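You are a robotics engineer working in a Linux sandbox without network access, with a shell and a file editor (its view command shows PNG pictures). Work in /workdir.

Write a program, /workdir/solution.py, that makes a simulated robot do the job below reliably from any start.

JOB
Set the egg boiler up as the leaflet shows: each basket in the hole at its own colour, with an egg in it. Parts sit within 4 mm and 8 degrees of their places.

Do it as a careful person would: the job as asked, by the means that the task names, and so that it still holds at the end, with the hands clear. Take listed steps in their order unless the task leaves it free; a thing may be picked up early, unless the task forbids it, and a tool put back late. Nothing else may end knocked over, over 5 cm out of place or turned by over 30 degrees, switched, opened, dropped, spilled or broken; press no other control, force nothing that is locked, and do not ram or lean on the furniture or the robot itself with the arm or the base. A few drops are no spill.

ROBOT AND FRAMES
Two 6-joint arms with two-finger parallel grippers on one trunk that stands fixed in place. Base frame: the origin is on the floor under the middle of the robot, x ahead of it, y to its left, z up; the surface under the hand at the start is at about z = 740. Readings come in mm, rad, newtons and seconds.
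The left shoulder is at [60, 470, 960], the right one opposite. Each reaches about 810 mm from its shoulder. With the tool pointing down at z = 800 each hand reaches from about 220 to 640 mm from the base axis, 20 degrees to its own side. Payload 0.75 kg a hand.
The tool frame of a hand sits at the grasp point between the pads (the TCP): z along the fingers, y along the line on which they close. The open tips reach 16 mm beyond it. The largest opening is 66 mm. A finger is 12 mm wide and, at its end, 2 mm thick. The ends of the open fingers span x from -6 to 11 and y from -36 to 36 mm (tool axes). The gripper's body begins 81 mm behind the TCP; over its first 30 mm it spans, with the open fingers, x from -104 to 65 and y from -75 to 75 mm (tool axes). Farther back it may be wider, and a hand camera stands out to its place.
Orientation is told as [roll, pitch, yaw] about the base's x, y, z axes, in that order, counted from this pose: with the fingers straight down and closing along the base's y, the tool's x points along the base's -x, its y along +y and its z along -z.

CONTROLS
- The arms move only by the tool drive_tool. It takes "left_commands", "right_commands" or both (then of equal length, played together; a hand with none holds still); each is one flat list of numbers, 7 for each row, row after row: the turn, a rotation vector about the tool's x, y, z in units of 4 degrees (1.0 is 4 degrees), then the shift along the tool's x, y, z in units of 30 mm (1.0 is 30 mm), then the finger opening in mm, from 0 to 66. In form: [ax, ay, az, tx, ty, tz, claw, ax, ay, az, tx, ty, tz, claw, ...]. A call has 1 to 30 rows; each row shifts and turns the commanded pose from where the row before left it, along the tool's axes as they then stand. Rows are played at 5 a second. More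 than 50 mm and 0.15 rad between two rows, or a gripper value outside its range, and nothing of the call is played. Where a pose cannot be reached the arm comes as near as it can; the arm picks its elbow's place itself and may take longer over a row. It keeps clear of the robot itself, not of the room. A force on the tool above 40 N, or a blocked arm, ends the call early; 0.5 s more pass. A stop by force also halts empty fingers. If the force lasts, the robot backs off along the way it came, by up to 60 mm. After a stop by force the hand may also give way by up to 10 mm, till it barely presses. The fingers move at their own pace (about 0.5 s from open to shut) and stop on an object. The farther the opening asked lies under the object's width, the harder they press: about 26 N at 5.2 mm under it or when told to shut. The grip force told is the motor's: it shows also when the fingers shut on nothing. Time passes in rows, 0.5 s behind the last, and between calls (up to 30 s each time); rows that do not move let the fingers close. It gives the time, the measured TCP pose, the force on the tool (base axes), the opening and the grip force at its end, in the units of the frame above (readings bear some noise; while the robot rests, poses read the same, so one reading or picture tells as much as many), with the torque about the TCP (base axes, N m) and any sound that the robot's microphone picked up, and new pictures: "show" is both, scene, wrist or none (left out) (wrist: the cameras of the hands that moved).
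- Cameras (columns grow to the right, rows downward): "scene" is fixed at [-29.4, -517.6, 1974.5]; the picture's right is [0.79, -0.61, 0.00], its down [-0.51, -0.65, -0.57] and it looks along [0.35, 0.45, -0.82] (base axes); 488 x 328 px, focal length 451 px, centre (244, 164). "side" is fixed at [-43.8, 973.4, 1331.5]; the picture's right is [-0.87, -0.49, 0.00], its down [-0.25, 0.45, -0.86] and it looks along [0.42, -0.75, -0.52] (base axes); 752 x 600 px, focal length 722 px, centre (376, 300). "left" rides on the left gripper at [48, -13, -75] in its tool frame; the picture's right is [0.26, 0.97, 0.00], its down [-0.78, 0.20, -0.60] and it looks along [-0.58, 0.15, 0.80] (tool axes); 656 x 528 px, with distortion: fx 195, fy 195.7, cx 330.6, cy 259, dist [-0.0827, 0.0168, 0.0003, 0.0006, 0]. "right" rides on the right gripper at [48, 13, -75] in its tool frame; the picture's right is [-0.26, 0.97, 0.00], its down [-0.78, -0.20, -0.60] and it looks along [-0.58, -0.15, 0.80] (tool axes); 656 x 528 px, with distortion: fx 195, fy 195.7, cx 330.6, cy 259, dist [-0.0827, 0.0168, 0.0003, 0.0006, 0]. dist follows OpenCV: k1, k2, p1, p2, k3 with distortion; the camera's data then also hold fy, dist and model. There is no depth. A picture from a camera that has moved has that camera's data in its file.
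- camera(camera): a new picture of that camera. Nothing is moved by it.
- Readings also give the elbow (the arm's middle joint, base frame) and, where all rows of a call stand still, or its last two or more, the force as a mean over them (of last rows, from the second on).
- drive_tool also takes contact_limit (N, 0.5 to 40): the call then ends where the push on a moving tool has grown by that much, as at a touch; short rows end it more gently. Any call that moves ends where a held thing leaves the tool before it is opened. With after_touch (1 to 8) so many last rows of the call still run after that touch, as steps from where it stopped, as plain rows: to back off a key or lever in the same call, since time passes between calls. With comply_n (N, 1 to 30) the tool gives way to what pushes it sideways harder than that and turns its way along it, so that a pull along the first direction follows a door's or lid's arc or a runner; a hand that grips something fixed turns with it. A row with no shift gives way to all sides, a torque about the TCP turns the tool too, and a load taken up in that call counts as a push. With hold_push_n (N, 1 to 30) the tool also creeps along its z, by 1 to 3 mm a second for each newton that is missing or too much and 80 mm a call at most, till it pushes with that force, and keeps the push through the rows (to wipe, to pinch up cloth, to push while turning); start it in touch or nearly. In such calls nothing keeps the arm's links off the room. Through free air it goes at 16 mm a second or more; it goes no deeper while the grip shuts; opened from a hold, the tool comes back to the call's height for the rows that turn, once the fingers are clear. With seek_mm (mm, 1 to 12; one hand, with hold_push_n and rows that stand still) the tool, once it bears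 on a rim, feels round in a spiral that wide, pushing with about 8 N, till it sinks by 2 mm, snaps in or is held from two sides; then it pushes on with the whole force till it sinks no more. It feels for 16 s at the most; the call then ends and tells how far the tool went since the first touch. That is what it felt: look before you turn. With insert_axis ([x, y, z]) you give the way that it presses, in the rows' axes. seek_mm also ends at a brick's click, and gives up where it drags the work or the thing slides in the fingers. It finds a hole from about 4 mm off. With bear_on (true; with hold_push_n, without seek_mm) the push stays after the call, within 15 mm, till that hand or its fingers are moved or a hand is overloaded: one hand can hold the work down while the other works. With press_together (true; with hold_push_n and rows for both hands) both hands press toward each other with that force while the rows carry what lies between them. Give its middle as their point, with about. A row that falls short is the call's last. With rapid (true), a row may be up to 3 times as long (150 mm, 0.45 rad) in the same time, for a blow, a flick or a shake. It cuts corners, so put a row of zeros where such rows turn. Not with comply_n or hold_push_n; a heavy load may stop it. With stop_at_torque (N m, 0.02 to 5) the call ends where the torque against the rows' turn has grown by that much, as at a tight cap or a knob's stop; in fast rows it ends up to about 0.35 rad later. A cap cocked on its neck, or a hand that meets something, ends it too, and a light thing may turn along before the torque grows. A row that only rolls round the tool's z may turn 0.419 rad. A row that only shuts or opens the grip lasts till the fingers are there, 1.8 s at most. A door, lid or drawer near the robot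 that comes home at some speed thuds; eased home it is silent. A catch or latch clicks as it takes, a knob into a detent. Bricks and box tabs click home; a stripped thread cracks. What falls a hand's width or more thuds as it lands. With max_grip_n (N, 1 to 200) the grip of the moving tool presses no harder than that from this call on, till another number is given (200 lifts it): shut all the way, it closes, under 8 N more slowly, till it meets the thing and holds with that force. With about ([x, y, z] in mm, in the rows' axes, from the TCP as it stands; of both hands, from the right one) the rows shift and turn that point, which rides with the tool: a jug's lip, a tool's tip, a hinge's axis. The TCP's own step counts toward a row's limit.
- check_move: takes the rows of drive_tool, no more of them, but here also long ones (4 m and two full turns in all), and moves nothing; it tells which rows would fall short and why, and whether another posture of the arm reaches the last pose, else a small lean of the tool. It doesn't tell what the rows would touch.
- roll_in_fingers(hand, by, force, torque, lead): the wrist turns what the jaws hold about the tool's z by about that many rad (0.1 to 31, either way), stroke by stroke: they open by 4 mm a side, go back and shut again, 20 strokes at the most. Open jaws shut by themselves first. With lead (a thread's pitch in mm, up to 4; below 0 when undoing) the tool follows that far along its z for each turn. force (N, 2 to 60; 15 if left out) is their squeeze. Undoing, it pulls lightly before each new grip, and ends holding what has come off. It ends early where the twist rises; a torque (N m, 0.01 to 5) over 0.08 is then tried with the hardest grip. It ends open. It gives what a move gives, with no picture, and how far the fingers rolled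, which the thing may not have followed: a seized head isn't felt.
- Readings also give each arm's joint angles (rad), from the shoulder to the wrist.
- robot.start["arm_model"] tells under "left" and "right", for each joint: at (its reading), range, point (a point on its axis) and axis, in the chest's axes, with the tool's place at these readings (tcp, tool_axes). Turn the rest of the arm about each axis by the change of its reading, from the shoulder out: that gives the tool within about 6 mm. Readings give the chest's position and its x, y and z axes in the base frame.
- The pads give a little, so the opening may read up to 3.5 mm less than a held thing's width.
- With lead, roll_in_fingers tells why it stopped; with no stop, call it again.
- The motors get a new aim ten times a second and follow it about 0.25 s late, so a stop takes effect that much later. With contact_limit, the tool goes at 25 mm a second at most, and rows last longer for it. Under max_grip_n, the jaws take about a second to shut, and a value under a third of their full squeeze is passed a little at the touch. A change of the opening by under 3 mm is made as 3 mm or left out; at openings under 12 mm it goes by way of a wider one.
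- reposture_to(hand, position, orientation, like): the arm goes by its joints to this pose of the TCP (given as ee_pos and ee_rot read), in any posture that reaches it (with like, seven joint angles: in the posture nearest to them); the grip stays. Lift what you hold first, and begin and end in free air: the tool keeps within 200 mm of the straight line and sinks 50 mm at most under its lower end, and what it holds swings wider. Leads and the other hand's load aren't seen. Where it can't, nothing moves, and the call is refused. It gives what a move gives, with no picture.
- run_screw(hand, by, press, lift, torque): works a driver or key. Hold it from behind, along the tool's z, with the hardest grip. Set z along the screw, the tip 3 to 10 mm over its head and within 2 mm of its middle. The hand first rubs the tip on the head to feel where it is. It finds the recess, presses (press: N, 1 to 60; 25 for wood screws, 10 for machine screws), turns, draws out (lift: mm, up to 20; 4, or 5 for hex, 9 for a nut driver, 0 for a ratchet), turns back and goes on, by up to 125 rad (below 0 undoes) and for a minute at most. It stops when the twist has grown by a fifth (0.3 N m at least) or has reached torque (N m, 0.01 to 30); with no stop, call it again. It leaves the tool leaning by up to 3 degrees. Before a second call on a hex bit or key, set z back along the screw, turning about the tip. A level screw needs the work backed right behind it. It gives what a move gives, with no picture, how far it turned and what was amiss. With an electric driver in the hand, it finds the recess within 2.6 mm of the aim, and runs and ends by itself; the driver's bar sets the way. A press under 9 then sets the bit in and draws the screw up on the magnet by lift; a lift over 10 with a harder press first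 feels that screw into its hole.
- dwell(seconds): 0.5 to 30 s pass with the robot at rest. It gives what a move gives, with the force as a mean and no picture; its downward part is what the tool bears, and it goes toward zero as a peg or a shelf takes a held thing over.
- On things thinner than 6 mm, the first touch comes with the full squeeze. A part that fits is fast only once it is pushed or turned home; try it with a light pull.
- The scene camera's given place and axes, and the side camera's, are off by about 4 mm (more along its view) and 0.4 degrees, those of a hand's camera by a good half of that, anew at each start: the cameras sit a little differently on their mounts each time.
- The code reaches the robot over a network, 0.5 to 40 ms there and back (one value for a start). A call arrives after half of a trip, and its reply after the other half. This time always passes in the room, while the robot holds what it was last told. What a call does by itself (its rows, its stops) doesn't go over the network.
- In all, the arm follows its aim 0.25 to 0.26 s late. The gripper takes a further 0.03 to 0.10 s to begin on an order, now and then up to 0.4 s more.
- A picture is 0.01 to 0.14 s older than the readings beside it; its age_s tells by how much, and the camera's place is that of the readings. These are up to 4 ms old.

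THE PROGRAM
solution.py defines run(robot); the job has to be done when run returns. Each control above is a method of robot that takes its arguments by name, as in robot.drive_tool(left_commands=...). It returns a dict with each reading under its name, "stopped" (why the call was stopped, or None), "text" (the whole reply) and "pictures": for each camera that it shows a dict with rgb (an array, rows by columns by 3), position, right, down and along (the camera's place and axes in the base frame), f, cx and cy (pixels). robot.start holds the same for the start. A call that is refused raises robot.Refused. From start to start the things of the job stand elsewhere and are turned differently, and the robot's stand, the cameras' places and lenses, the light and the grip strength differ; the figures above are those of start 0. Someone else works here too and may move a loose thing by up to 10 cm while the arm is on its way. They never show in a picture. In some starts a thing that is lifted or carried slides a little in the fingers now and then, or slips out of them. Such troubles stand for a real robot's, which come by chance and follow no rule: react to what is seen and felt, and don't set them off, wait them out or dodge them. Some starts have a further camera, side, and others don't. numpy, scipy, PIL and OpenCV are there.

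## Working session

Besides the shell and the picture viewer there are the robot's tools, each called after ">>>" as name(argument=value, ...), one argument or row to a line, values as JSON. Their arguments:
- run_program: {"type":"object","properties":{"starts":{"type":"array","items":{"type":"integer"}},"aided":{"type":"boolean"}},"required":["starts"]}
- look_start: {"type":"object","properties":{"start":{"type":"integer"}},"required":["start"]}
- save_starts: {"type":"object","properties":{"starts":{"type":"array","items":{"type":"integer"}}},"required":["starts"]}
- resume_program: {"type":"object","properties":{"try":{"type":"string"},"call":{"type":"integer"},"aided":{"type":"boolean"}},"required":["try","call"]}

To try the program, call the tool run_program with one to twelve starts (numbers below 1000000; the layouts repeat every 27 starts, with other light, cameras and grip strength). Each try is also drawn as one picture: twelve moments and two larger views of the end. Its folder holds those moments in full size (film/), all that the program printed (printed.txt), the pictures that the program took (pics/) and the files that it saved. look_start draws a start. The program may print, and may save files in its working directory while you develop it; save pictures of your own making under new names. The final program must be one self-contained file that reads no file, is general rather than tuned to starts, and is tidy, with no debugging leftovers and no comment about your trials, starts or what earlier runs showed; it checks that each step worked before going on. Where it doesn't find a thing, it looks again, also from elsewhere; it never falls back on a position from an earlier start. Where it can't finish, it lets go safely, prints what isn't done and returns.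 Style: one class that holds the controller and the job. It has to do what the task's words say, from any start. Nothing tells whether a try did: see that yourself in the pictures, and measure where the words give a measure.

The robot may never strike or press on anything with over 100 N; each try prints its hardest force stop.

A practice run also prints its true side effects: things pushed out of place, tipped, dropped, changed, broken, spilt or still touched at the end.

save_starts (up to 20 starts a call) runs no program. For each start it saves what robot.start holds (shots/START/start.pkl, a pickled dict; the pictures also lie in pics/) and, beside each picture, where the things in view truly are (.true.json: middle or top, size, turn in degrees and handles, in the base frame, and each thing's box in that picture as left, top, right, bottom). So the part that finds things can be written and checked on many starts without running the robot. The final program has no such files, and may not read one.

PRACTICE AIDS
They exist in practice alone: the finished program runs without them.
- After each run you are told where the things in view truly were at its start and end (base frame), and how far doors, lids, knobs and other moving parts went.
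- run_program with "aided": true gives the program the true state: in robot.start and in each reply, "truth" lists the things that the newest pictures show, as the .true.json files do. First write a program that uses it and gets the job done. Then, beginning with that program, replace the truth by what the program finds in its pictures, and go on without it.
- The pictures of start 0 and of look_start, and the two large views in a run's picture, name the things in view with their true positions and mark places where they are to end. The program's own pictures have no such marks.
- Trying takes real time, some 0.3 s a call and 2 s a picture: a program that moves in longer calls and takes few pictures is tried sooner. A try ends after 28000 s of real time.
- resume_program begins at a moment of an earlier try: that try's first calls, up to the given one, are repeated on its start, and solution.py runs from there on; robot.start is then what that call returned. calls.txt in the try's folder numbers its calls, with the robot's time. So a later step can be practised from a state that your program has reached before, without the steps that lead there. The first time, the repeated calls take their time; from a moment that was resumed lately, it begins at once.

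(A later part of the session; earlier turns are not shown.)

```bash
cd /workdir; mkdir -p v; python3 - <<'E'
import json,glob,pickle,cv2,numpy as np
for s in range(27):
    d=pickle.load(open(f'shots/{s}/start.pkl','rb'))
    print(s,d['left_ee_pos'],d['right_ee_pos'],d['chest position'],d['chest axes'][0])
    for c,p in d['pictures'].items():
        print('    ',c,p['position'],p['along'],p['f'],p['rgb'].shape,p['cx'],p['cy'],p.get('dist'))
E
```

```text
0 [367.9, 196.0, 1030.8] [341.9, -83.7, 969.4] [-0.1, -0.1, 960.1] [1.0, 0.0004, 0.0]
     scene [ -29.4 -517.6 1974.5] [ 0.3467  0.4472 -0.8245] 450.6 (328, 488, 3) 244.0 164.0 None
     right [ 294.7  -70.2 1045.6] [ 0.571  -0.1597 -0.8052] 195.0 (528, 656, 3) 330.6 259.0 [-0.0827  0.0168  0.0003  0.0006  0.    ]
     left [ 321.2  182.4 1107.2] [ 0.5665  0.1609 -0.8081] 195.0 (528, 656, 3) 330.6 259.0 [-0.0827  0.0168  0.0003  0.0006  0.    ]
     side [ -43.8  973.4 1331.5] [ 0.4214 -0.7461 -0.5155] 721.8 (600, 752, 3) 376.0 300.0 None
1 [273.4, 91.6, 1054.9] [303.1, -181.7, 1084.7] [-0.0, 0.2, 960.1] [1.0, 0.0, 0.0]
     scene [  96.4  820.5 1576.9] [ 0.2118 -0.6279 -0.7489] 368.7 (328, 488, 3) 244.0 164.0 None
     right [ 255.9 -168.3 1161. ] [ 0.5716 -0.1611 -0.8046] 195.0 (528, 656, 3) 330.6 259.0 [-0.0827  0.0168  0.0003  0.0006  0.    ]
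     left [ 226.1   78.  1131.2] [ 0.5701  0.16   -0.8057] 195.0 (528, 656, 3) 330.6 259.0 [-0.0827  0.0168  0.0003  0.0006  0.    ]
     side [-261.8 1592.9 1612.4] [ 0.3348 -0.8375 -0.4318] 824.2 (600, 752, 3) 376.0 300.0 None
2 [275.2, 88.2, 1087.7] [349.7, -229.1, 1074.7] [0.1, -0.0, 959.9] [1.0, 0.0004, 0.0]
     scene [ 213.7  946.8 1435.4] [ 0.2226 -0.7572 -0.614 ] 404.2 (328, 488, 3) 244.0 164.0 None
     right [ 302.6 -215.6 1150.9] [ 0.5671 -0.1602 -0.8079] 195.0 (528, 656, 3) 330.6 259.0 [-0.0827  0.0168  0.0003  0.0006  0.    ]
     left [ 228.    74.4 1163.7] [ 0.5706  0.1625 -0.805 ] 195.0 (528, 656, 3) 330.6 259.0 [-0.0827  0.0168  0.0003  0.0006  0.    ]
     side [ 127.  -814.1 1179.2] [ 0.3015  0.8782 -0.3713] 658.6 (600, 752, 3) 376.0 300.0 None
3 [258.3, 130.3, 1095.2] [333.9, -110.6, 969.6] [0.0, -0.1, 959.9] [1.0, 0.0, 0.0]
     scene [ 245.4  874.4 1618.2] [ 0.2396 -0.558  -0.7945] 350.7 (328, 488, 3) 244.0 164.0 None
     right [ 287.1  -97.2 1045.9] [ 0.5682 -0.163  -0.8066] 195.0 (528, 656, 3) 330.6 259.0 [-0.0827  0.0168  0.0003  0.0006  0.    ]
     left [ 211.1  116.8 1171.4] [ 0.57    0.1589 -0.8062] 195.0 (528, 656, 3) 330.6 259.0 [-0.0827  0.0168  0.0003  0.0006  0.    ]
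     side [ 165.3 -691.3 1264.5] [ 0.2412  0.8632 -0.4434] 747.7 (600, 752, 3) 376.0 300.0 None
4 [342.5, 80.4, 970.1] [355.9, -217.4, 1028.4] [0.1, -0.0, 959.9] [1.0, 0.0, 0.0]
     scene [  42.9 -816.1 1871.3] [ 0.3049  0.5785 -0.7566] 450.6 (328, 488, 3) 244.0 164.0 None
     right [ 309.4 -203.9 1104.6] [ 0.5678 -0.16   -0.8075] 195.0 (528, 656, 3) 330.6 259.0 [-0.0827  0.0168  0.0003  0.0006  0.    ]
     left [ 295.7   66.7 1046.9] [ 0.5675  0.1616 -0.8073] 195.0 (528, 656, 3) 330.6 259.0 [-0.0827  0.0168  0.0003  0.0006  0.    ]
     side [ 103.9  912.3 1263.3] [ 0.3386 -0.8432 -0.4176] 690.1 (600, 752, 3) 376.0 300.0 None
5 [307.2, 175.7, 1079.4] [273.0, -93.1, 1082.1] [-0.2, -0.0, 960.1] [1.0, 0.0, 0.0]
     scene [-100.9 1205.3 1578.2] [ 0.3144 -0.7561 -0.5739] 450.6 (328, 488, 3) 244.0 164.0 None
     right [ 226.   -79.7 1158.4] [ 0.5703 -0.1617 -0.8054] 195.0 (528, 656, 3) 330.6 259.0 [-0.0827  0.0168  0.0003  0.0006  0.    ]
     left [ 260.2  162.  1155.8] [ 0.5688  0.1623 -0.8063] 195.0 (528, 656, 3) 330.6 259.0 [-0.0827  0.0168  0.0003  0.0006  0.    ]
     side [ 547.6 -731.1 1148.2] [-0.2817  0.8965 -0.3419] 620.6 (600, 752, 3) 376.0 300.0 None
6 [313.8, 161.5, 1073.0] [337.7, -99.4, 1010.4] [0.1, 0.1, 960.1] [1.0, 0.0004, 0.0]
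     scene [ 144.   779.4 1586.6] [ 0.2408 -0.5763 -0.781 ] 364.7 (328, 488, 3) 244.0 164.0 None
     right [ 290.9  -86.1 1086.6] [ 0.5708 -0.1576 -0.8058] 195.0 (528, 656, 3) 330.6 259.0 [-0.0827  0.0168  0.0003  0.0006  0.    ]
     left [ 266.7  148.2 1149.6] [ 0.569   0.1598 -0.8066] 195.0 (528, 656, 3) 330.6 259.0 [-0.0827  0.0168  0.0003  0.0006  0.    ]
     side [ 126.2 -789.3 1115.3] [ 0.3485  0.8912 -0.2905] 680.1 (600, 752, 3) 376.0 300.0 None
7 [334.1, 113.0, 1002.5] [331.6, -117.9, 1044.5] [-0.1, -0.0, 960.2] [1.0, 0.0, 0.0]
     scene [  92.7  864.2 1439. ] [ 0.3695 -0.6831 -0.63  ] 404.1 (328, 488, 3) 244.0 164.0 None
     right [ 284.7 -104.4 1120.6] [ 0.5693 -0.1597 -0.8065] 195.0 (528, 656, 3) 330.6 259.0 [-0.0827  0.0168  0.0003  0.0006  0.    ]
     left [ 287.    99.6 1078.9] [ 0.57    0.1601 -0.8059] 195.0 (528, 656, 3) 330.6 259.0 [-0.0827  0.0168  0.0003  0.0006  0.    ]
     side [ -50.  1635.2 1554.8] [ 0.2556 -0.8779 -0.4048] 824.2 (600, 752, 3) 376.0 300.0 None
8 [364.0, 204.6, 1010.6] [359.7, -671.6, 958.5] [-0.1, 0.0, 960.1] [1.0, 0.0004, 0.0]
     scene [-154.3 1180.9 1653.2] [ 0.4011 -0.6847 -0.6085] 450.6 (328, 488, 3) 244.0 164.0 None
     right [ 314.1 -660.1 1035.6] [ 0.5586 -0.1432 -0.8169] 195.0 (528, 656, 3) 330.6 259.0 [-0.0827  0.0168  0.0003  0.0006  0.    ]
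     left [ 316.9  190.7 1087.1] [ 0.5689  0.1611 -0.8065] 195.0 (528, 656, 3) 330.6 259.0 [-0.0827  0.0168  0.0003  0.0006  0.    ]
     side [-152.9 1754.2 1352.4] [ 0.3324 -0.9029 -0.2725] 824.2 (600, 752, 3) 376.0 300.0 None
9 [349.8, 38.3, 1000.5] [412.6, -346.4, 1089.8] [-0.1, -0.0, 960.1] [1.0, 0.0, 0.0]
     scene [ 745.9  530.  1760.5] [-0.3108 -0.407  -0.8589] 296.0 (328, 488, 3) 244.0 164.0 None
     right [ 366.1 -333.8 1166.4] [ 0.5645 -0.1556 -0.8107] 195.0 (528, 656, 3) 330.6 259.0 [-0.0827  0.0168  0.0003  0.0006  0.    ]
     left [ 302.8   24.6 1076.8] [ 0.5697  0.1608 -0.806 ] 195.0 (528, 656, 3) 330.6 259.0 [-0.0827  0.0168  0.0003  0.0006  0.    ]
     side [ 198.2 -874.7 1228.8] [ 0.2497  0.8668 -0.4316] 697.4 (600, 752, 3) 376.0 300.0 None
10 [376.1, 180.4, 999.2] [379.9, -170.3, 970.1] [0.1, 0.1, 960.1] [1.0, 0.0, 0.0]
     scene [-104.1 -230.6 1693.2] [ 0.4125  0.3154 -0.8546] 337.6 (328, 488, 3) 244.0 164.0 None
     right [ 332.8 -157.1 1046. ] [ 0.5685 -0.162  -0.8066] 195.0 (528, 656, 3) 330.6 259.0 [-0.0827  0.0168  0.0003  0.0006  0.    ]
     left [ 329.1  166.8 1076. ] [ 0.5696  0.1584 -0.8065] 195.0 (528, 656, 3) 330.6 259.0 [-0.0827  0.0168  0.0003  0.0006  0.    ]
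     side [ 260.2 1104.3 1229.1] [ 0.1316 -0.905  -0.4045] 782.6 (600, 752, 3) 376.0 300.0 None
11 [295.0, 194.6, 1096.3] [269.1, -103.5, 1082.8] [-0.0, 0.0, 960.1] [1.0, 0.0004, 0.0]
     scene [-244.3 -367.9 1387.7] [ 0.6663  0.5073 -0.5465] 434.3 (328, 488, 3) 244.0 164.0 None
     right [ 222.1  -90.3 1158.9] [ 0.5701 -0.1588 -0.8061] 195.0 (528, 656, 3) 330.6 259.0 [-0.0827  0.0168  0.0003  0.0006  0.    ]
     left [ 248.   181.  1172.6] [ 0.5682  0.1589 -0.8074] 195.0 (528, 656, 3) 330.6 259.0 [-0.0827  0.0168  0.0003  0.0006  0.    ]
     side [   3.4  947.9 1287.2] [ 0.4055 -0.7675 -0.4965] 701.8 (600, 752, 3) 376.0 300.0 None
12 [332.2, 118.0, 1010.9] [310.2, -168.6, 1062.1] [-0.0, 0.1, 960.1] [1.0, 0.0, 0.0]
     scene [  96.4  886.8 1440.8] [ 0.3997 -0.6621 -0.6339] 391.5 (328, 488, 3) 244.0 164.0 None
     right [ 263.  -155.3 1138.2] [ 0.5707 -0.1608 -0.8052] 195.0 (528, 656, 3) 330.6 259.0 [-0.0827  0.0168  0.0003  0.0006  0.    ]
     left [ 285.5  104.3 1087.1] [ 0.5703  0.1603 -0.8056] 195.0 (528, 656, 3) 330.6 259.0 [-0.0827  0.0168  0.0003  0.0006  0.    ]
     side [ 145.1 -758.  1150.6] [ 0.3022  0.9008 -0.3118] 722.0 (600, 752, 3) 376.0 300.0 None
13 [303.4, 181.8, 1094.4] [362.8, -670.7, 1050.9] [0.0, -0.0, 960.1] [1.0, 0.0, 0.0]
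     scene [ -10.3 -757.2 1690.1] [ 0.3762  0.5663 -0.7334] 364.7 (328, 488, 3) 244.0 164.0 None
     right [ 317.  -659.  1127.9] [ 0.5569 -0.1452 -0.8178] 195.0 (528, 656, 3) 330.6 259.0 [-0.0827  0.0168  0.0003  0.0006  0.    ]
     left [ 256.3  168.3 1170.7] [ 0.5685  0.1598 -0.807 ] 195.0 (528, 656, 3) 330.6 259.0 [-0.0827  0.0168  0.0003  0.0006  0.    ]
     side [ -49.7  977.8 1279.5] [ 0.4175 -0.7819 -0.463 ] 741.5 (600, 752, 3) 376.0 300.0 None
14 [417.2, 407.9, 1000.6] [348.1, -52.9, 968.5] [-0.0, 0.1, 960.2] [1.0, 0.0, 0.0]
     scene [-171.4  941.7 1456.4] [ 0.5116 -0.6139 -0.6012] 402.3 (328, 488, 3) 244.0 164.0 None
     right [ 301.1  -39.4 1044.4] [ 0.5697 -0.1628 -0.8056] 195.0 (528, 656, 3) 330.6 259.0 [-0.0827  0.0168  0.0003  0.0006  0.    ]
     left [ 370.4  394.9 1077.4] [ 0.5649  0.1562 -0.8102] 195.0 (528, 656, 3) 330.6 259.0 [-0.0827  0.0168  0.0003  0.0006  0.    ]
     side [-392.5 1690.2 1636.9] [ 0.4235 -0.7933 -0.4374] 824.2 (600, 752, 3) 376.0 300.0 None
15 [275.2, 88.1, 1082.1] [323.1, -141.9, 1024.9] [-0.1, 0.2, 960.0] [1.0, 0.0, 0.0]
     scene [ 241.8  965.4 1442.9] [ 0.223  -0.7543 -0.6175] 347.9 (328, 488, 3) 244.0 164.0 None
     right [ 275.7 -128.5 1101.1] [ 0.5692 -0.1611 -0.8063] 195.0 (528, 656, 3) 330.6 259.0 [-0.0827  0.0168  0.0003  0.0006  0.    ]
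     left [ 228.3   74.1 1158.5] [ 0.5693  0.164  -0.8056] 195.0 (528, 656, 3) 330.6 259.0 [-0.0827  0.0168  0.0003  0.0006  0.    ]
     side [ 224.1 -812.1 1159.5] [ 0.2546  0.9026 -0.3471] 642.2 (600, 752, 3) 376.0 300.0 None
16 [353.8, 221.1, 1052.4] [340.4, -89.8, 1001.0] [0.1, -0.0, 959.9] [1.0, 0.0, 0.0]
     scene [ 372.5  901.1 1556.8] [ 0.0509 -0.6177 -0.7848] 350.8 (328, 488, 3) 244.0 164.0 None
     right [ 293.5  -76.5 1077.1] [ 0.5697 -0.161  -0.806 ] 195.0 (528, 656, 3) 330.6 259.0 [-0.0827  0.0168  0.0003  0.0006  0.    ]
     left [ 307.1  207.8 1128.7] [ 0.5676  0.1574 -0.8081] 195.0 (528, 656, 3) 330.6 259.0 [-0.0827  0.0168  0.0003  0.0006  0.    ]
     side [-259.7 -400.  1143.9] [ 0.7574  0.5951 -0.2687] 684.1 (600, 752, 3) 376.0 300.0 None
17 [395.3, 303.8, 1054.9] [286.9, -26.5, 1050.9] [0.1, 0.1, 959.9] [1.0, 0.0, 0.0]
     scene [   4.3 1249.8 1786.9] [ 0.2977 -0.6599 -0.6899] 430.6 (328, 488, 3) 244.0 164.0 None
     right [ 240.1  -13.3 1127. ] [ 0.5707 -0.1628 -0.8049] 195.0 (528, 656, 3) 330.6 259.0 [-0.0827  0.0168  0.0003  0.0006  0.    ]
     left [ 348.7  290.4 1131.5] [ 0.564   0.1559 -0.8109] 195.0 (528, 656, 3) 330.6 259.0 [-0.0827  0.0168  0.0003  0.0006  0.    ]
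     side [ 185.9 -615.1 1278.6] [ 0.3186  0.8285 -0.4605] 722.9 (600, 752, 3) 376.0 300.0 None
18 [340.5, 308.2, 1097.9] [285.4, -32.2, 1011.6] [0.2, -0.1, 960.1] [1.0, 0.0004, 0.0]
     scene [  92.1  959.1 1526.7] [ 0.3149 -0.5953 -0.7392] 354.5 (328, 488, 3) 244.0 164.0 None
     right [ 238.4  -18.8 1087.6] [ 0.5707 -0.1614 -0.8052] 195.0 (528, 656, 3) 330.6 259.0 [-0.0827  0.0168  0.0003  0.0006  0.    ]
     left [ 293.8  294.7 1174.4] [ 0.5676  0.1591 -0.8078] 195.0 (528, 656, 3) 330.6 259.0 [-0.0827  0.0168  0.0003  0.0006  0.    ]
     side [-524.4 -607.3 1216.3] [ 0.7591  0.6041 -0.2425] 824.2 (600, 752, 3) 376.0 300.0 None
19 [329.7, 127.1, 1050.6] [328.3, -127.0, 991.0] [0.0, 0.1, 960.1] [1.0, 0.0, 0.0]
     scene [ 210.4  895.9 1522.6] [ 0.1833 -0.6779 -0.7119] 361.7 (328, 488, 3) 244.0 164.0 None
     right [ 281.7 -113.5 1066.9] [ 0.57   -0.163  -0.8054] 195.0 (528, 656, 3) 330.6 259.0 [-0.0827  0.0168  0.0003  0.0006  0.    ]
     left [ 282.5  113.2 1127.3] [ 0.5698  0.1612 -0.8059] 195.0 (528, 656, 3) 330.6 259.0 [-0.0827  0.0168  0.0003  0.0006  0.    ]
     side [-222.7 -538.7 1246.7] [ 0.6562  0.6517 -0.3804] 809.3 (600, 752, 3) 376.0 300.0 None
20 [374.8, 182.5, 995.9] [338.5, -95.3, 969.2] [0.3, 0.1, 960.1] [1.0, 0.0, 0.0]
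     scene [ 155.5  937.8 1464.2] [ 0.3127 -0.6491 -0.6934] 356.1 (328, 488, 3) 244.0 164.0 None
     right [ 291.5  -81.9 1045.3] [ 0.5703 -0.1608 -0.8055] 195.0 (528, 656, 3) 330.6 259.0 [-0.0827  0.0168  0.0003  0.0006  0.    ]
     left [ 328.3  168.8 1072.4] [ 0.5673  0.1604 -0.8077] 195.0 (528, 656, 3) 330.6 259.0 [-0.0827  0.0168  0.0003  0.0006  0.    ]
     side [ 106.3 -712.6 1078.2] [ 0.3662  0.8926 -0.2629] 733.1 (600, 752, 3) 376.0 300.0 None
21 [282.0, 58.6, 1060.3] [393.2, -259.8, 1007.0] [0.0, 0.1, 960.0] [1.0, 0.0, 0.0]
     scene [ 710.6  861.8 1531.2] [-0.277  -0.6778 -0.6811] 321.4 (328, 488, 3) 244.0 164.0 None
     right [ 346.7 -247.  1083.2] [ 0.566  -0.1568 -0.8094] 195.0 (528, 656, 3) 330.6 259.0 [-0.0827  0.0168  0.0003  0.0006  0.    ]
     left [ 235.2   44.8 1136.7] [ 0.5684  0.1629 -0.8064] 195.0 (528, 656, 3) 330.6 259.0 [-0.0827  0.0168  0.0003  0.0006  0.    ]
     side [-389.5  700.9 1316.4] [ 0.7281 -0.5468 -0.4134] 608.7 (600, 752, 3) 376.0 300.0 None
22 [356.6, 318.3, 1009.2] [281.3, -62.9, 1057.8] [0.1, 0.1, 959.9] [1.0, 0.0004, 0.0]
     scene [ 342.7 -540.6 1541.5] [ 0.1912  0.664  -0.7229] 366.6 (328, 488, 3) 244.0 164.0 None
     right [ 233.9  -49.3 1133.5] [ 0.5742 -0.1653 -0.8019] 195.0 (528, 656, 3) 330.6 259.0 [-0.0827  0.0168  0.0003  0.0006  0.    ]
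     left [ 309.6  304.9 1086.1] [ 0.5677  0.1562 -0.8083] 195.0 (528, 656, 3) 330.6 259.0 [-0.0827  0.0168  0.0003  0.0006  0.    ]
     side [  76.6 1132.7 1204.1] [ 0.361  -0.8622 -0.3552] 750.8 (600, 752, 3) 376.0 300.0 None
23 [370.7, 191.9, 1022.2] [324.8, -134.7, 1000.0] [0.1, -0.1, 960.0] [1.0, 0.0, 0.0]
     scene [ 231.7  955.5 1451.1] [ 0.174  -0.7385 -0.6514] 396.3 (328, 488, 3) 244.0 164.0 None
     right [ 278.2 -121.4 1076.4] [ 0.5674 -0.1608 -0.8076] 195.0 (528, 656, 3) 330.6 259.0 [-0.0827  0.0168  0.0003  0.0006  0.    ]
     left [ 324.   178.3 1098.7] [ 0.5676  0.1598 -0.8076] 195.0 (528, 656, 3) 330.6 259.0 [-0.0827  0.0168  0.0003  0.0006  0.    ]
     side [-298.5 -448.9 1287.5] [ 0.7284  0.5357 -0.4271] 759.1 (600, 752, 3) 376.0 300.0 None
24 [354.0, 221.5, 994.3] [360.5, -674.3, 1042.7] [0.0, -0.1, 960.1] [1.0, 0.0004, 0.0]
     scene [  -89.4 -1011.1  1929.7] [ 0.3219  0.6268 -0.7096] 450.6 (328, 488, 3) 244.0 164.0 None
     right [ 314.4 -662.7 1119.7] [ 0.5582 -0.1424 -0.8174] 195.0 (528, 656, 3) 330.6 259.0 [-0.0827  0.0168  0.0003  0.0006  0.    ]
     left [ 306.7  207.7 1070.7] [ 0.5686  0.1597 -0.807 ] 195.0 (528, 656, 3) 330.6 259.0 [-0.0827  0.0168  0.0003  0.0006  0.    ]
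     side [  88.2 1104.  1287.9] [ 0.378  -0.8088 -0.4506] 780.5 (600, 752, 3) 376.0 300.0 None
25 [402.2, 264.9, 992.2] [283.9, -50.4, 1063.3] [-0.0, 0.0, 959.9] [1.0, 0.0004, 0.0]
     scene [ 275.2 1037.4 1415.6] [ 0.1296 -0.7751 -0.6184] 357.7 (328, 488, 3) 244.0 164.0 None
     right [ 236.9  -36.8 1139.3] [ 0.5708 -0.1615 -0.8051] 195.0 (528, 656, 3) 330.6 259.0 [-0.0827  0.0168  0.0003  0.0006  0.    ]
     left [ 355.3  251.7 1068.6] [ 0.5658  0.1583 -0.8092] 195.0 (528, 656, 3) 330.6 259.0 [-0.0827  0.0168  0.0003  0.0006  0.    ]
     side [-136.  1709.7 1553.5] [ 0.303  -0.8641 -0.4018] 824.2 (600, 752, 3) 376.0 300.0 None
26 [267.8, 109.3, 1071.7] [328.6, -127.4, 1045.7] [0.2, -0.1, 960.1] [1.0, 0.0, 0.0]
     scene [ 196.   832.4 1676. ] [ 0.1603 -0.5738 -0.8032] 370.0 (328, 488, 3) 244.0 164.0 None
     right [ 281.7 -114.1 1121.7] [ 0.571  -0.1592 -0.8054] 195.0 (528, 656, 3) 330.6 259.0 [-0.0827  0.0168  0.0003  0.0006  0.    ]
     left [ 220.6   95.4 1148. ] [ 0.5722  0.162  -0.804 ] 195.0 (528, 656, 3) 330.6 259.0 [-0.0827  0.0168  0.0003  0.0006  0.    ]
     side [ 244.5 1143.5 1134.7] [ 0.1571 -0.9487 -0.2744] 816.6 (600, 752, 3) 376.0 300.0 None
```

```bash
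cd /workdir; python3 - <<'E'
import cv2
im=cv2.imread('shots/0/pics/000_side.png')
cv2.imwrite('v/a.png',cv2.resize(im[60:330,20:320],None,fx=4,fy=4,interpolation=cv2.INTER_CUBIC))
cv2.imwrite('v/b.png',cv2.resize(im[170:600,0:540],None,fx=2.5,fy=2.5,interpolation=cv2.INTER_CUBIC))
E
```

```text
(no output)
```

View /workdir/v/a.png

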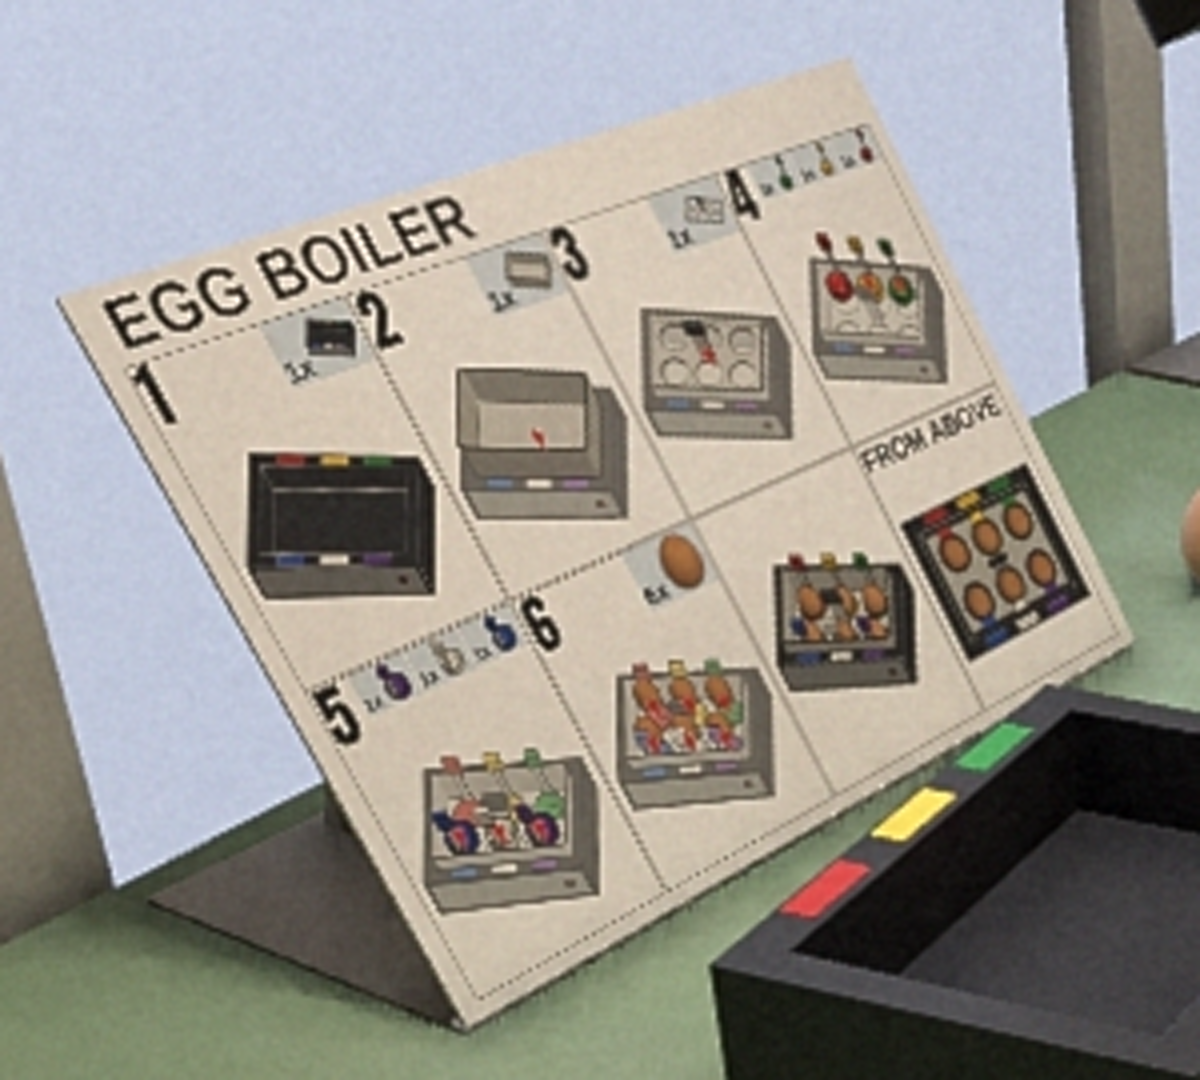

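View /workdir/v/b.png

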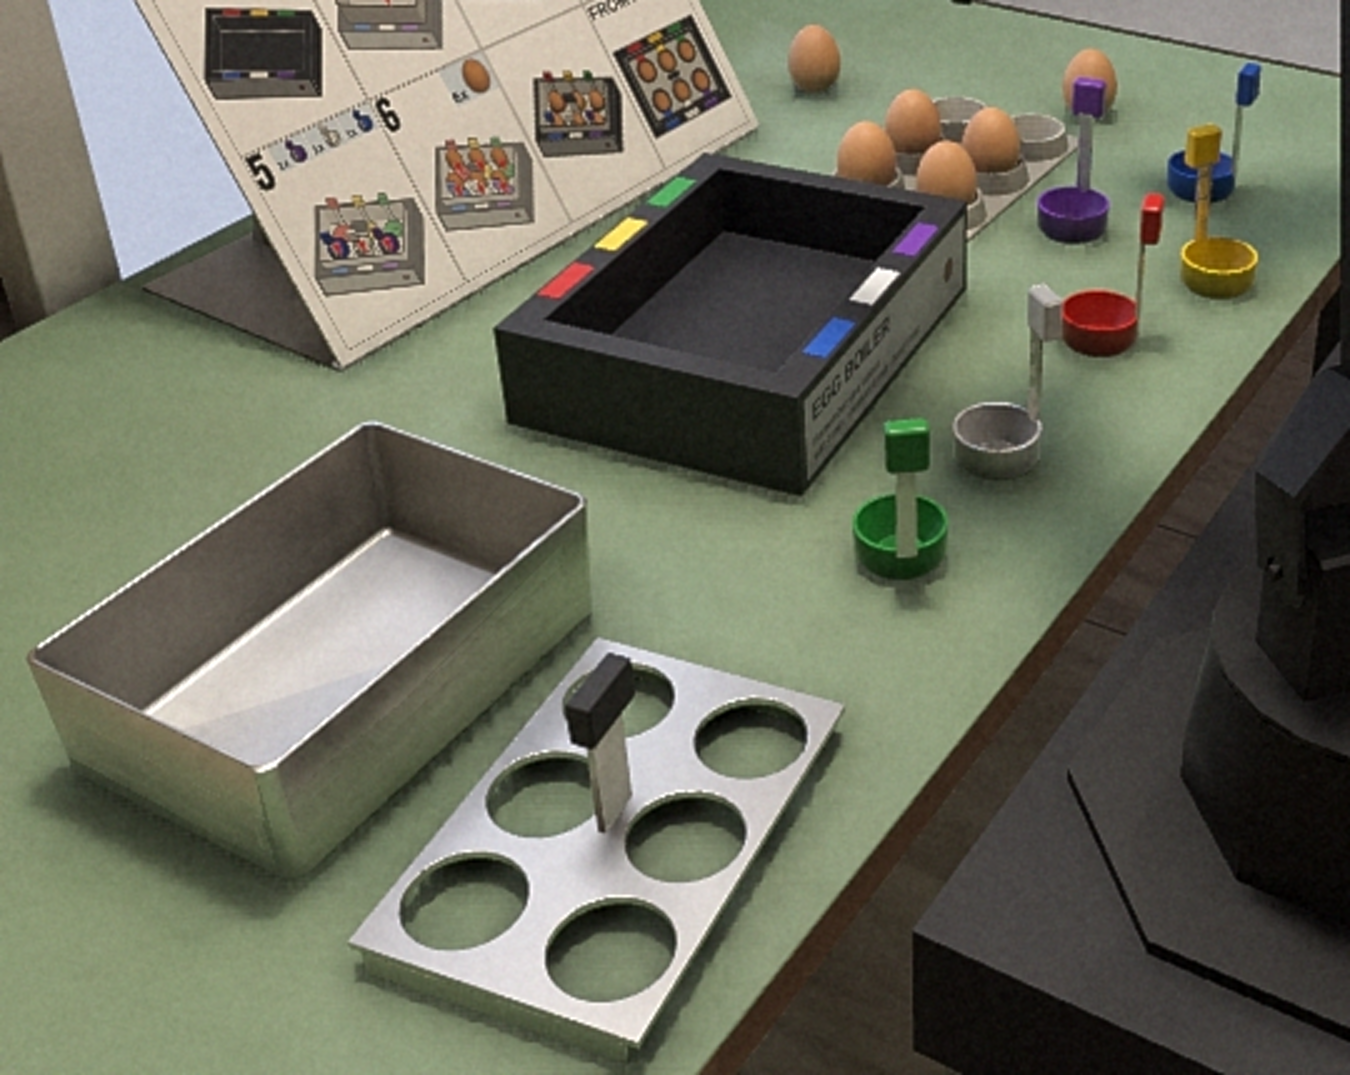

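```bash
cd /workdir; python3 - <<'E'
import cv2,numpy as np
ims=[]
for s in range(27):
    im=cv2.imread(f'shots/{s}/pics/000_scene.png')
    cv2.putText(im,str(s),(5,25),0,0.9,(0,255,255),2)
    ims.append(im)
ims.append(ims[0]*0)
cv2.imwrite('v/a.png',np.vstack([np.hstack(ims[i*4:i*4+4]) for i in range(4)]))
cv2.imwrite('v/b.png',np.vstack([np.hstack(ims[i*4:i*4+4]) for i in range(4,7)]))
E
```

```text
(no output)
```

View /workdir/v/a.png

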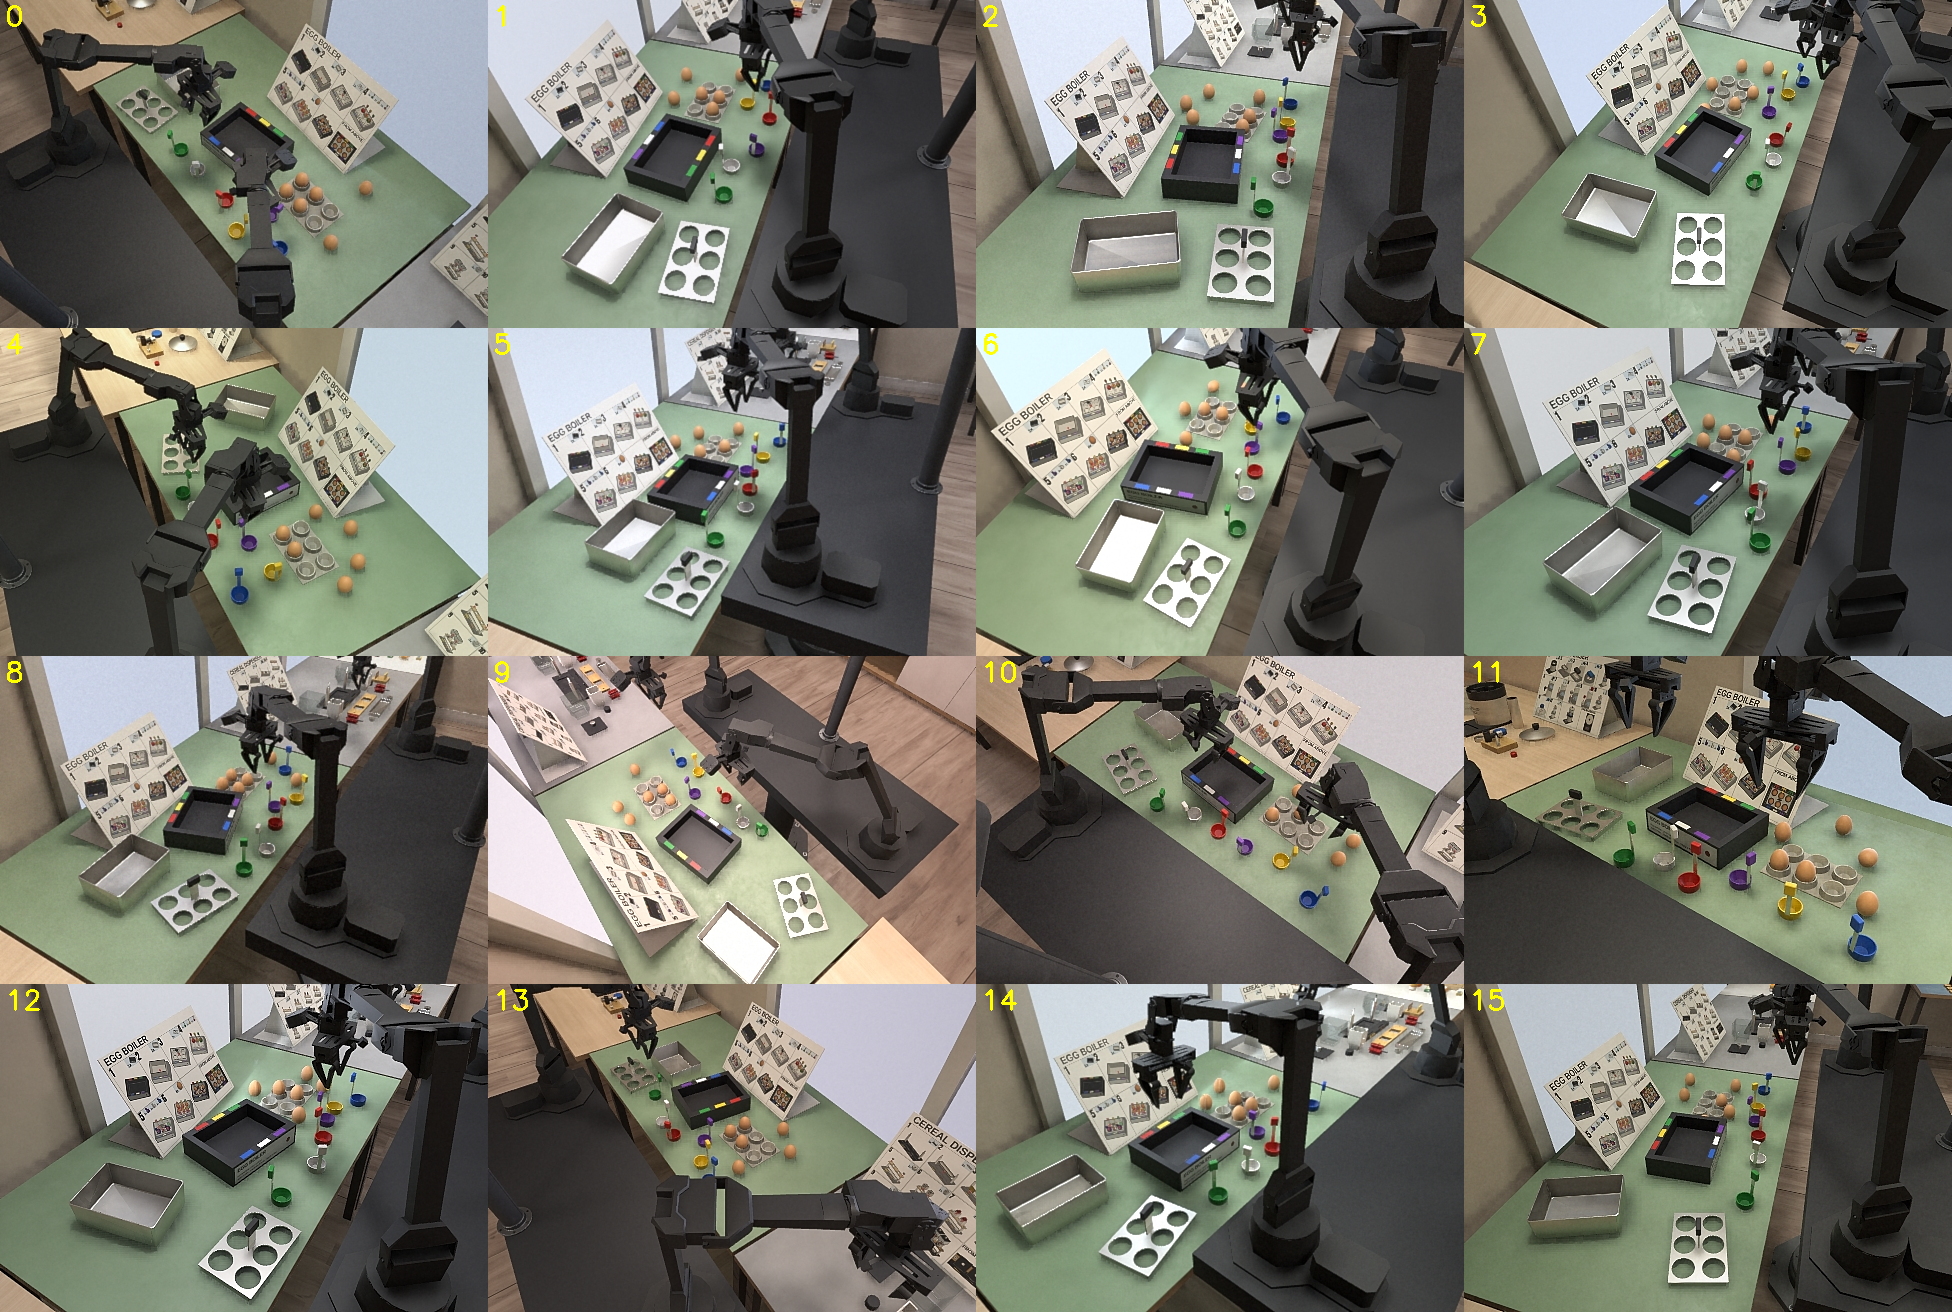

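View /workdir/v/b.png

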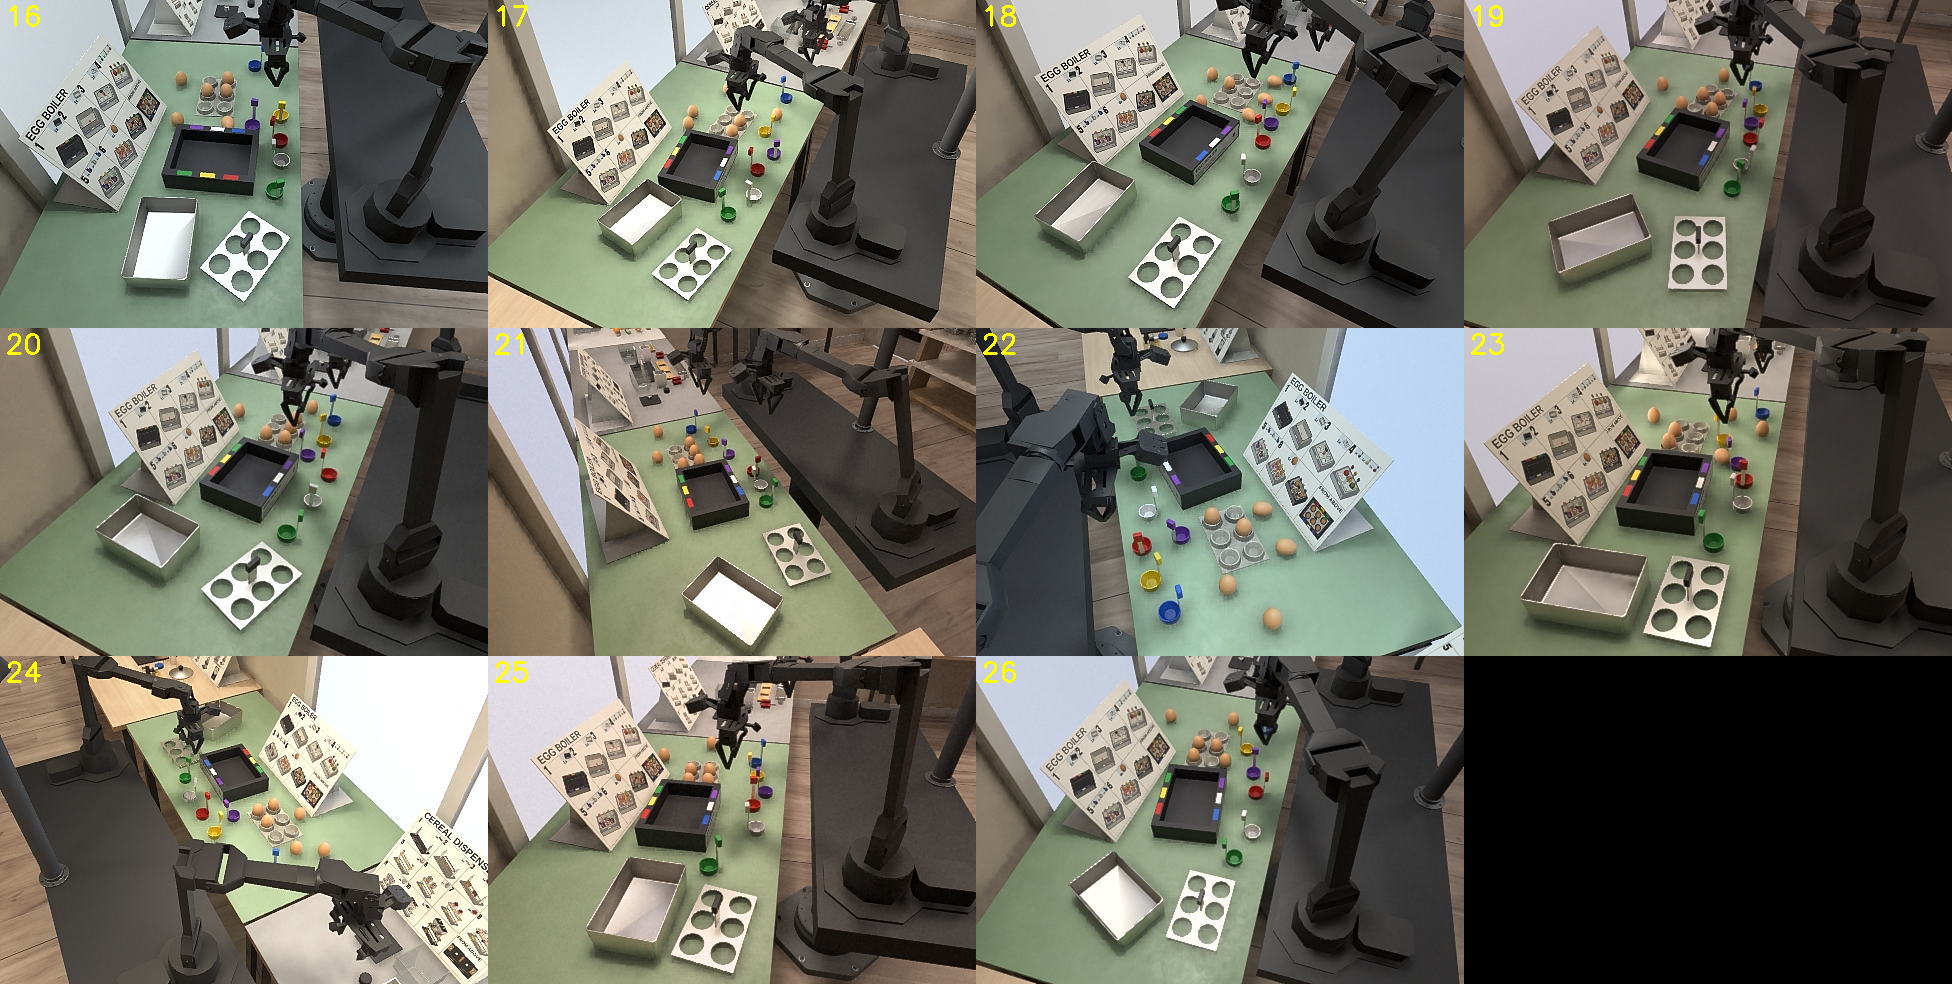

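>>> look_start(
  start=18,
)

```text
clock: 0.0
left_ee_pos: [340.5, 308.2, 1097.9]
left_ee_rot: [0.007, 0.012, 0.0]
left_ft_force: [-0.5, 0.3, -0.8]
left_torque: [-0.03, 0.03, 0.02]
left_gripper_width: 66.0
left_grasp_force: 0.0
left_joint angles: [0.524, -0.103, 0.0, 1.562, 0.0, 1.696, 0.522]
left_elbow: [85.2, 455.9, 1265.1]
right_ee_pos: [285.4, -32.2, 1011.6]
right_ee_rot: [-0.014, 0.008, 0.004]
right_ft_force: [-0.6, 0.8, -1.2]
right_torque: [-0.01, 0.02, -0.01]
right_gripper_width: 66.0
right_grasp_force: 0.1
right_joint angles: [1.094, 0.499, 0.0, 1.016, 0.002, 1.642, 1.089]
right_elbow: [150.1, -295.9, 1194.9]
chest position: [0.2, -0.1, 960.1]
chest axes: [[1.0, 0.0004, 0.0], [-0.0004, 1.0, 0.0], [0.0, 0.0, 1.0]]
pictures: runs/003_start18/pics/000_scene.png, runs/003_start18/pics/000_right.png, runs/003_start18/pics/000_left.png, runs/003_start18/pics/000_side.png
```

View /workdir/runs/003_start18/pics/000_left.png

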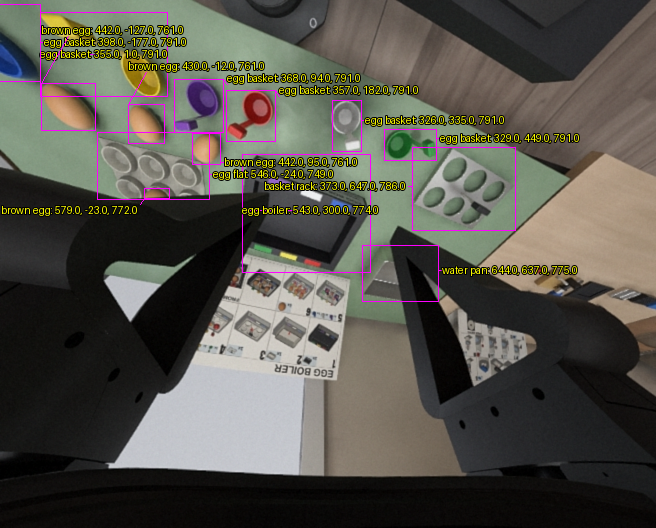

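```bash
cd /workdir; ls -R runs; python3 - <<'E'
import cv2,numpy as np
ims=[]
for s in [2,3,16,19,21,23]:
    im=cv2.imread(f'shots/{s}/pics/000_side.png')
    cv2.putText(im,str(s),(5,25),0,0.9,(0,255,255),2)
    ims.append(im)
cv2.imwrite('v/a.png',np.vstack([np.hstack(ims[i*3:i*3+3]) for i in range(2)]))
E
```

```text
runs:
003_start18

runs/003_start18:
pics

runs/003_start18/pics:
000_left.json
000_left.png
000_right.json
000_right.png
000_scene.json
000_scene.png
000_side.json
000_side.png
```

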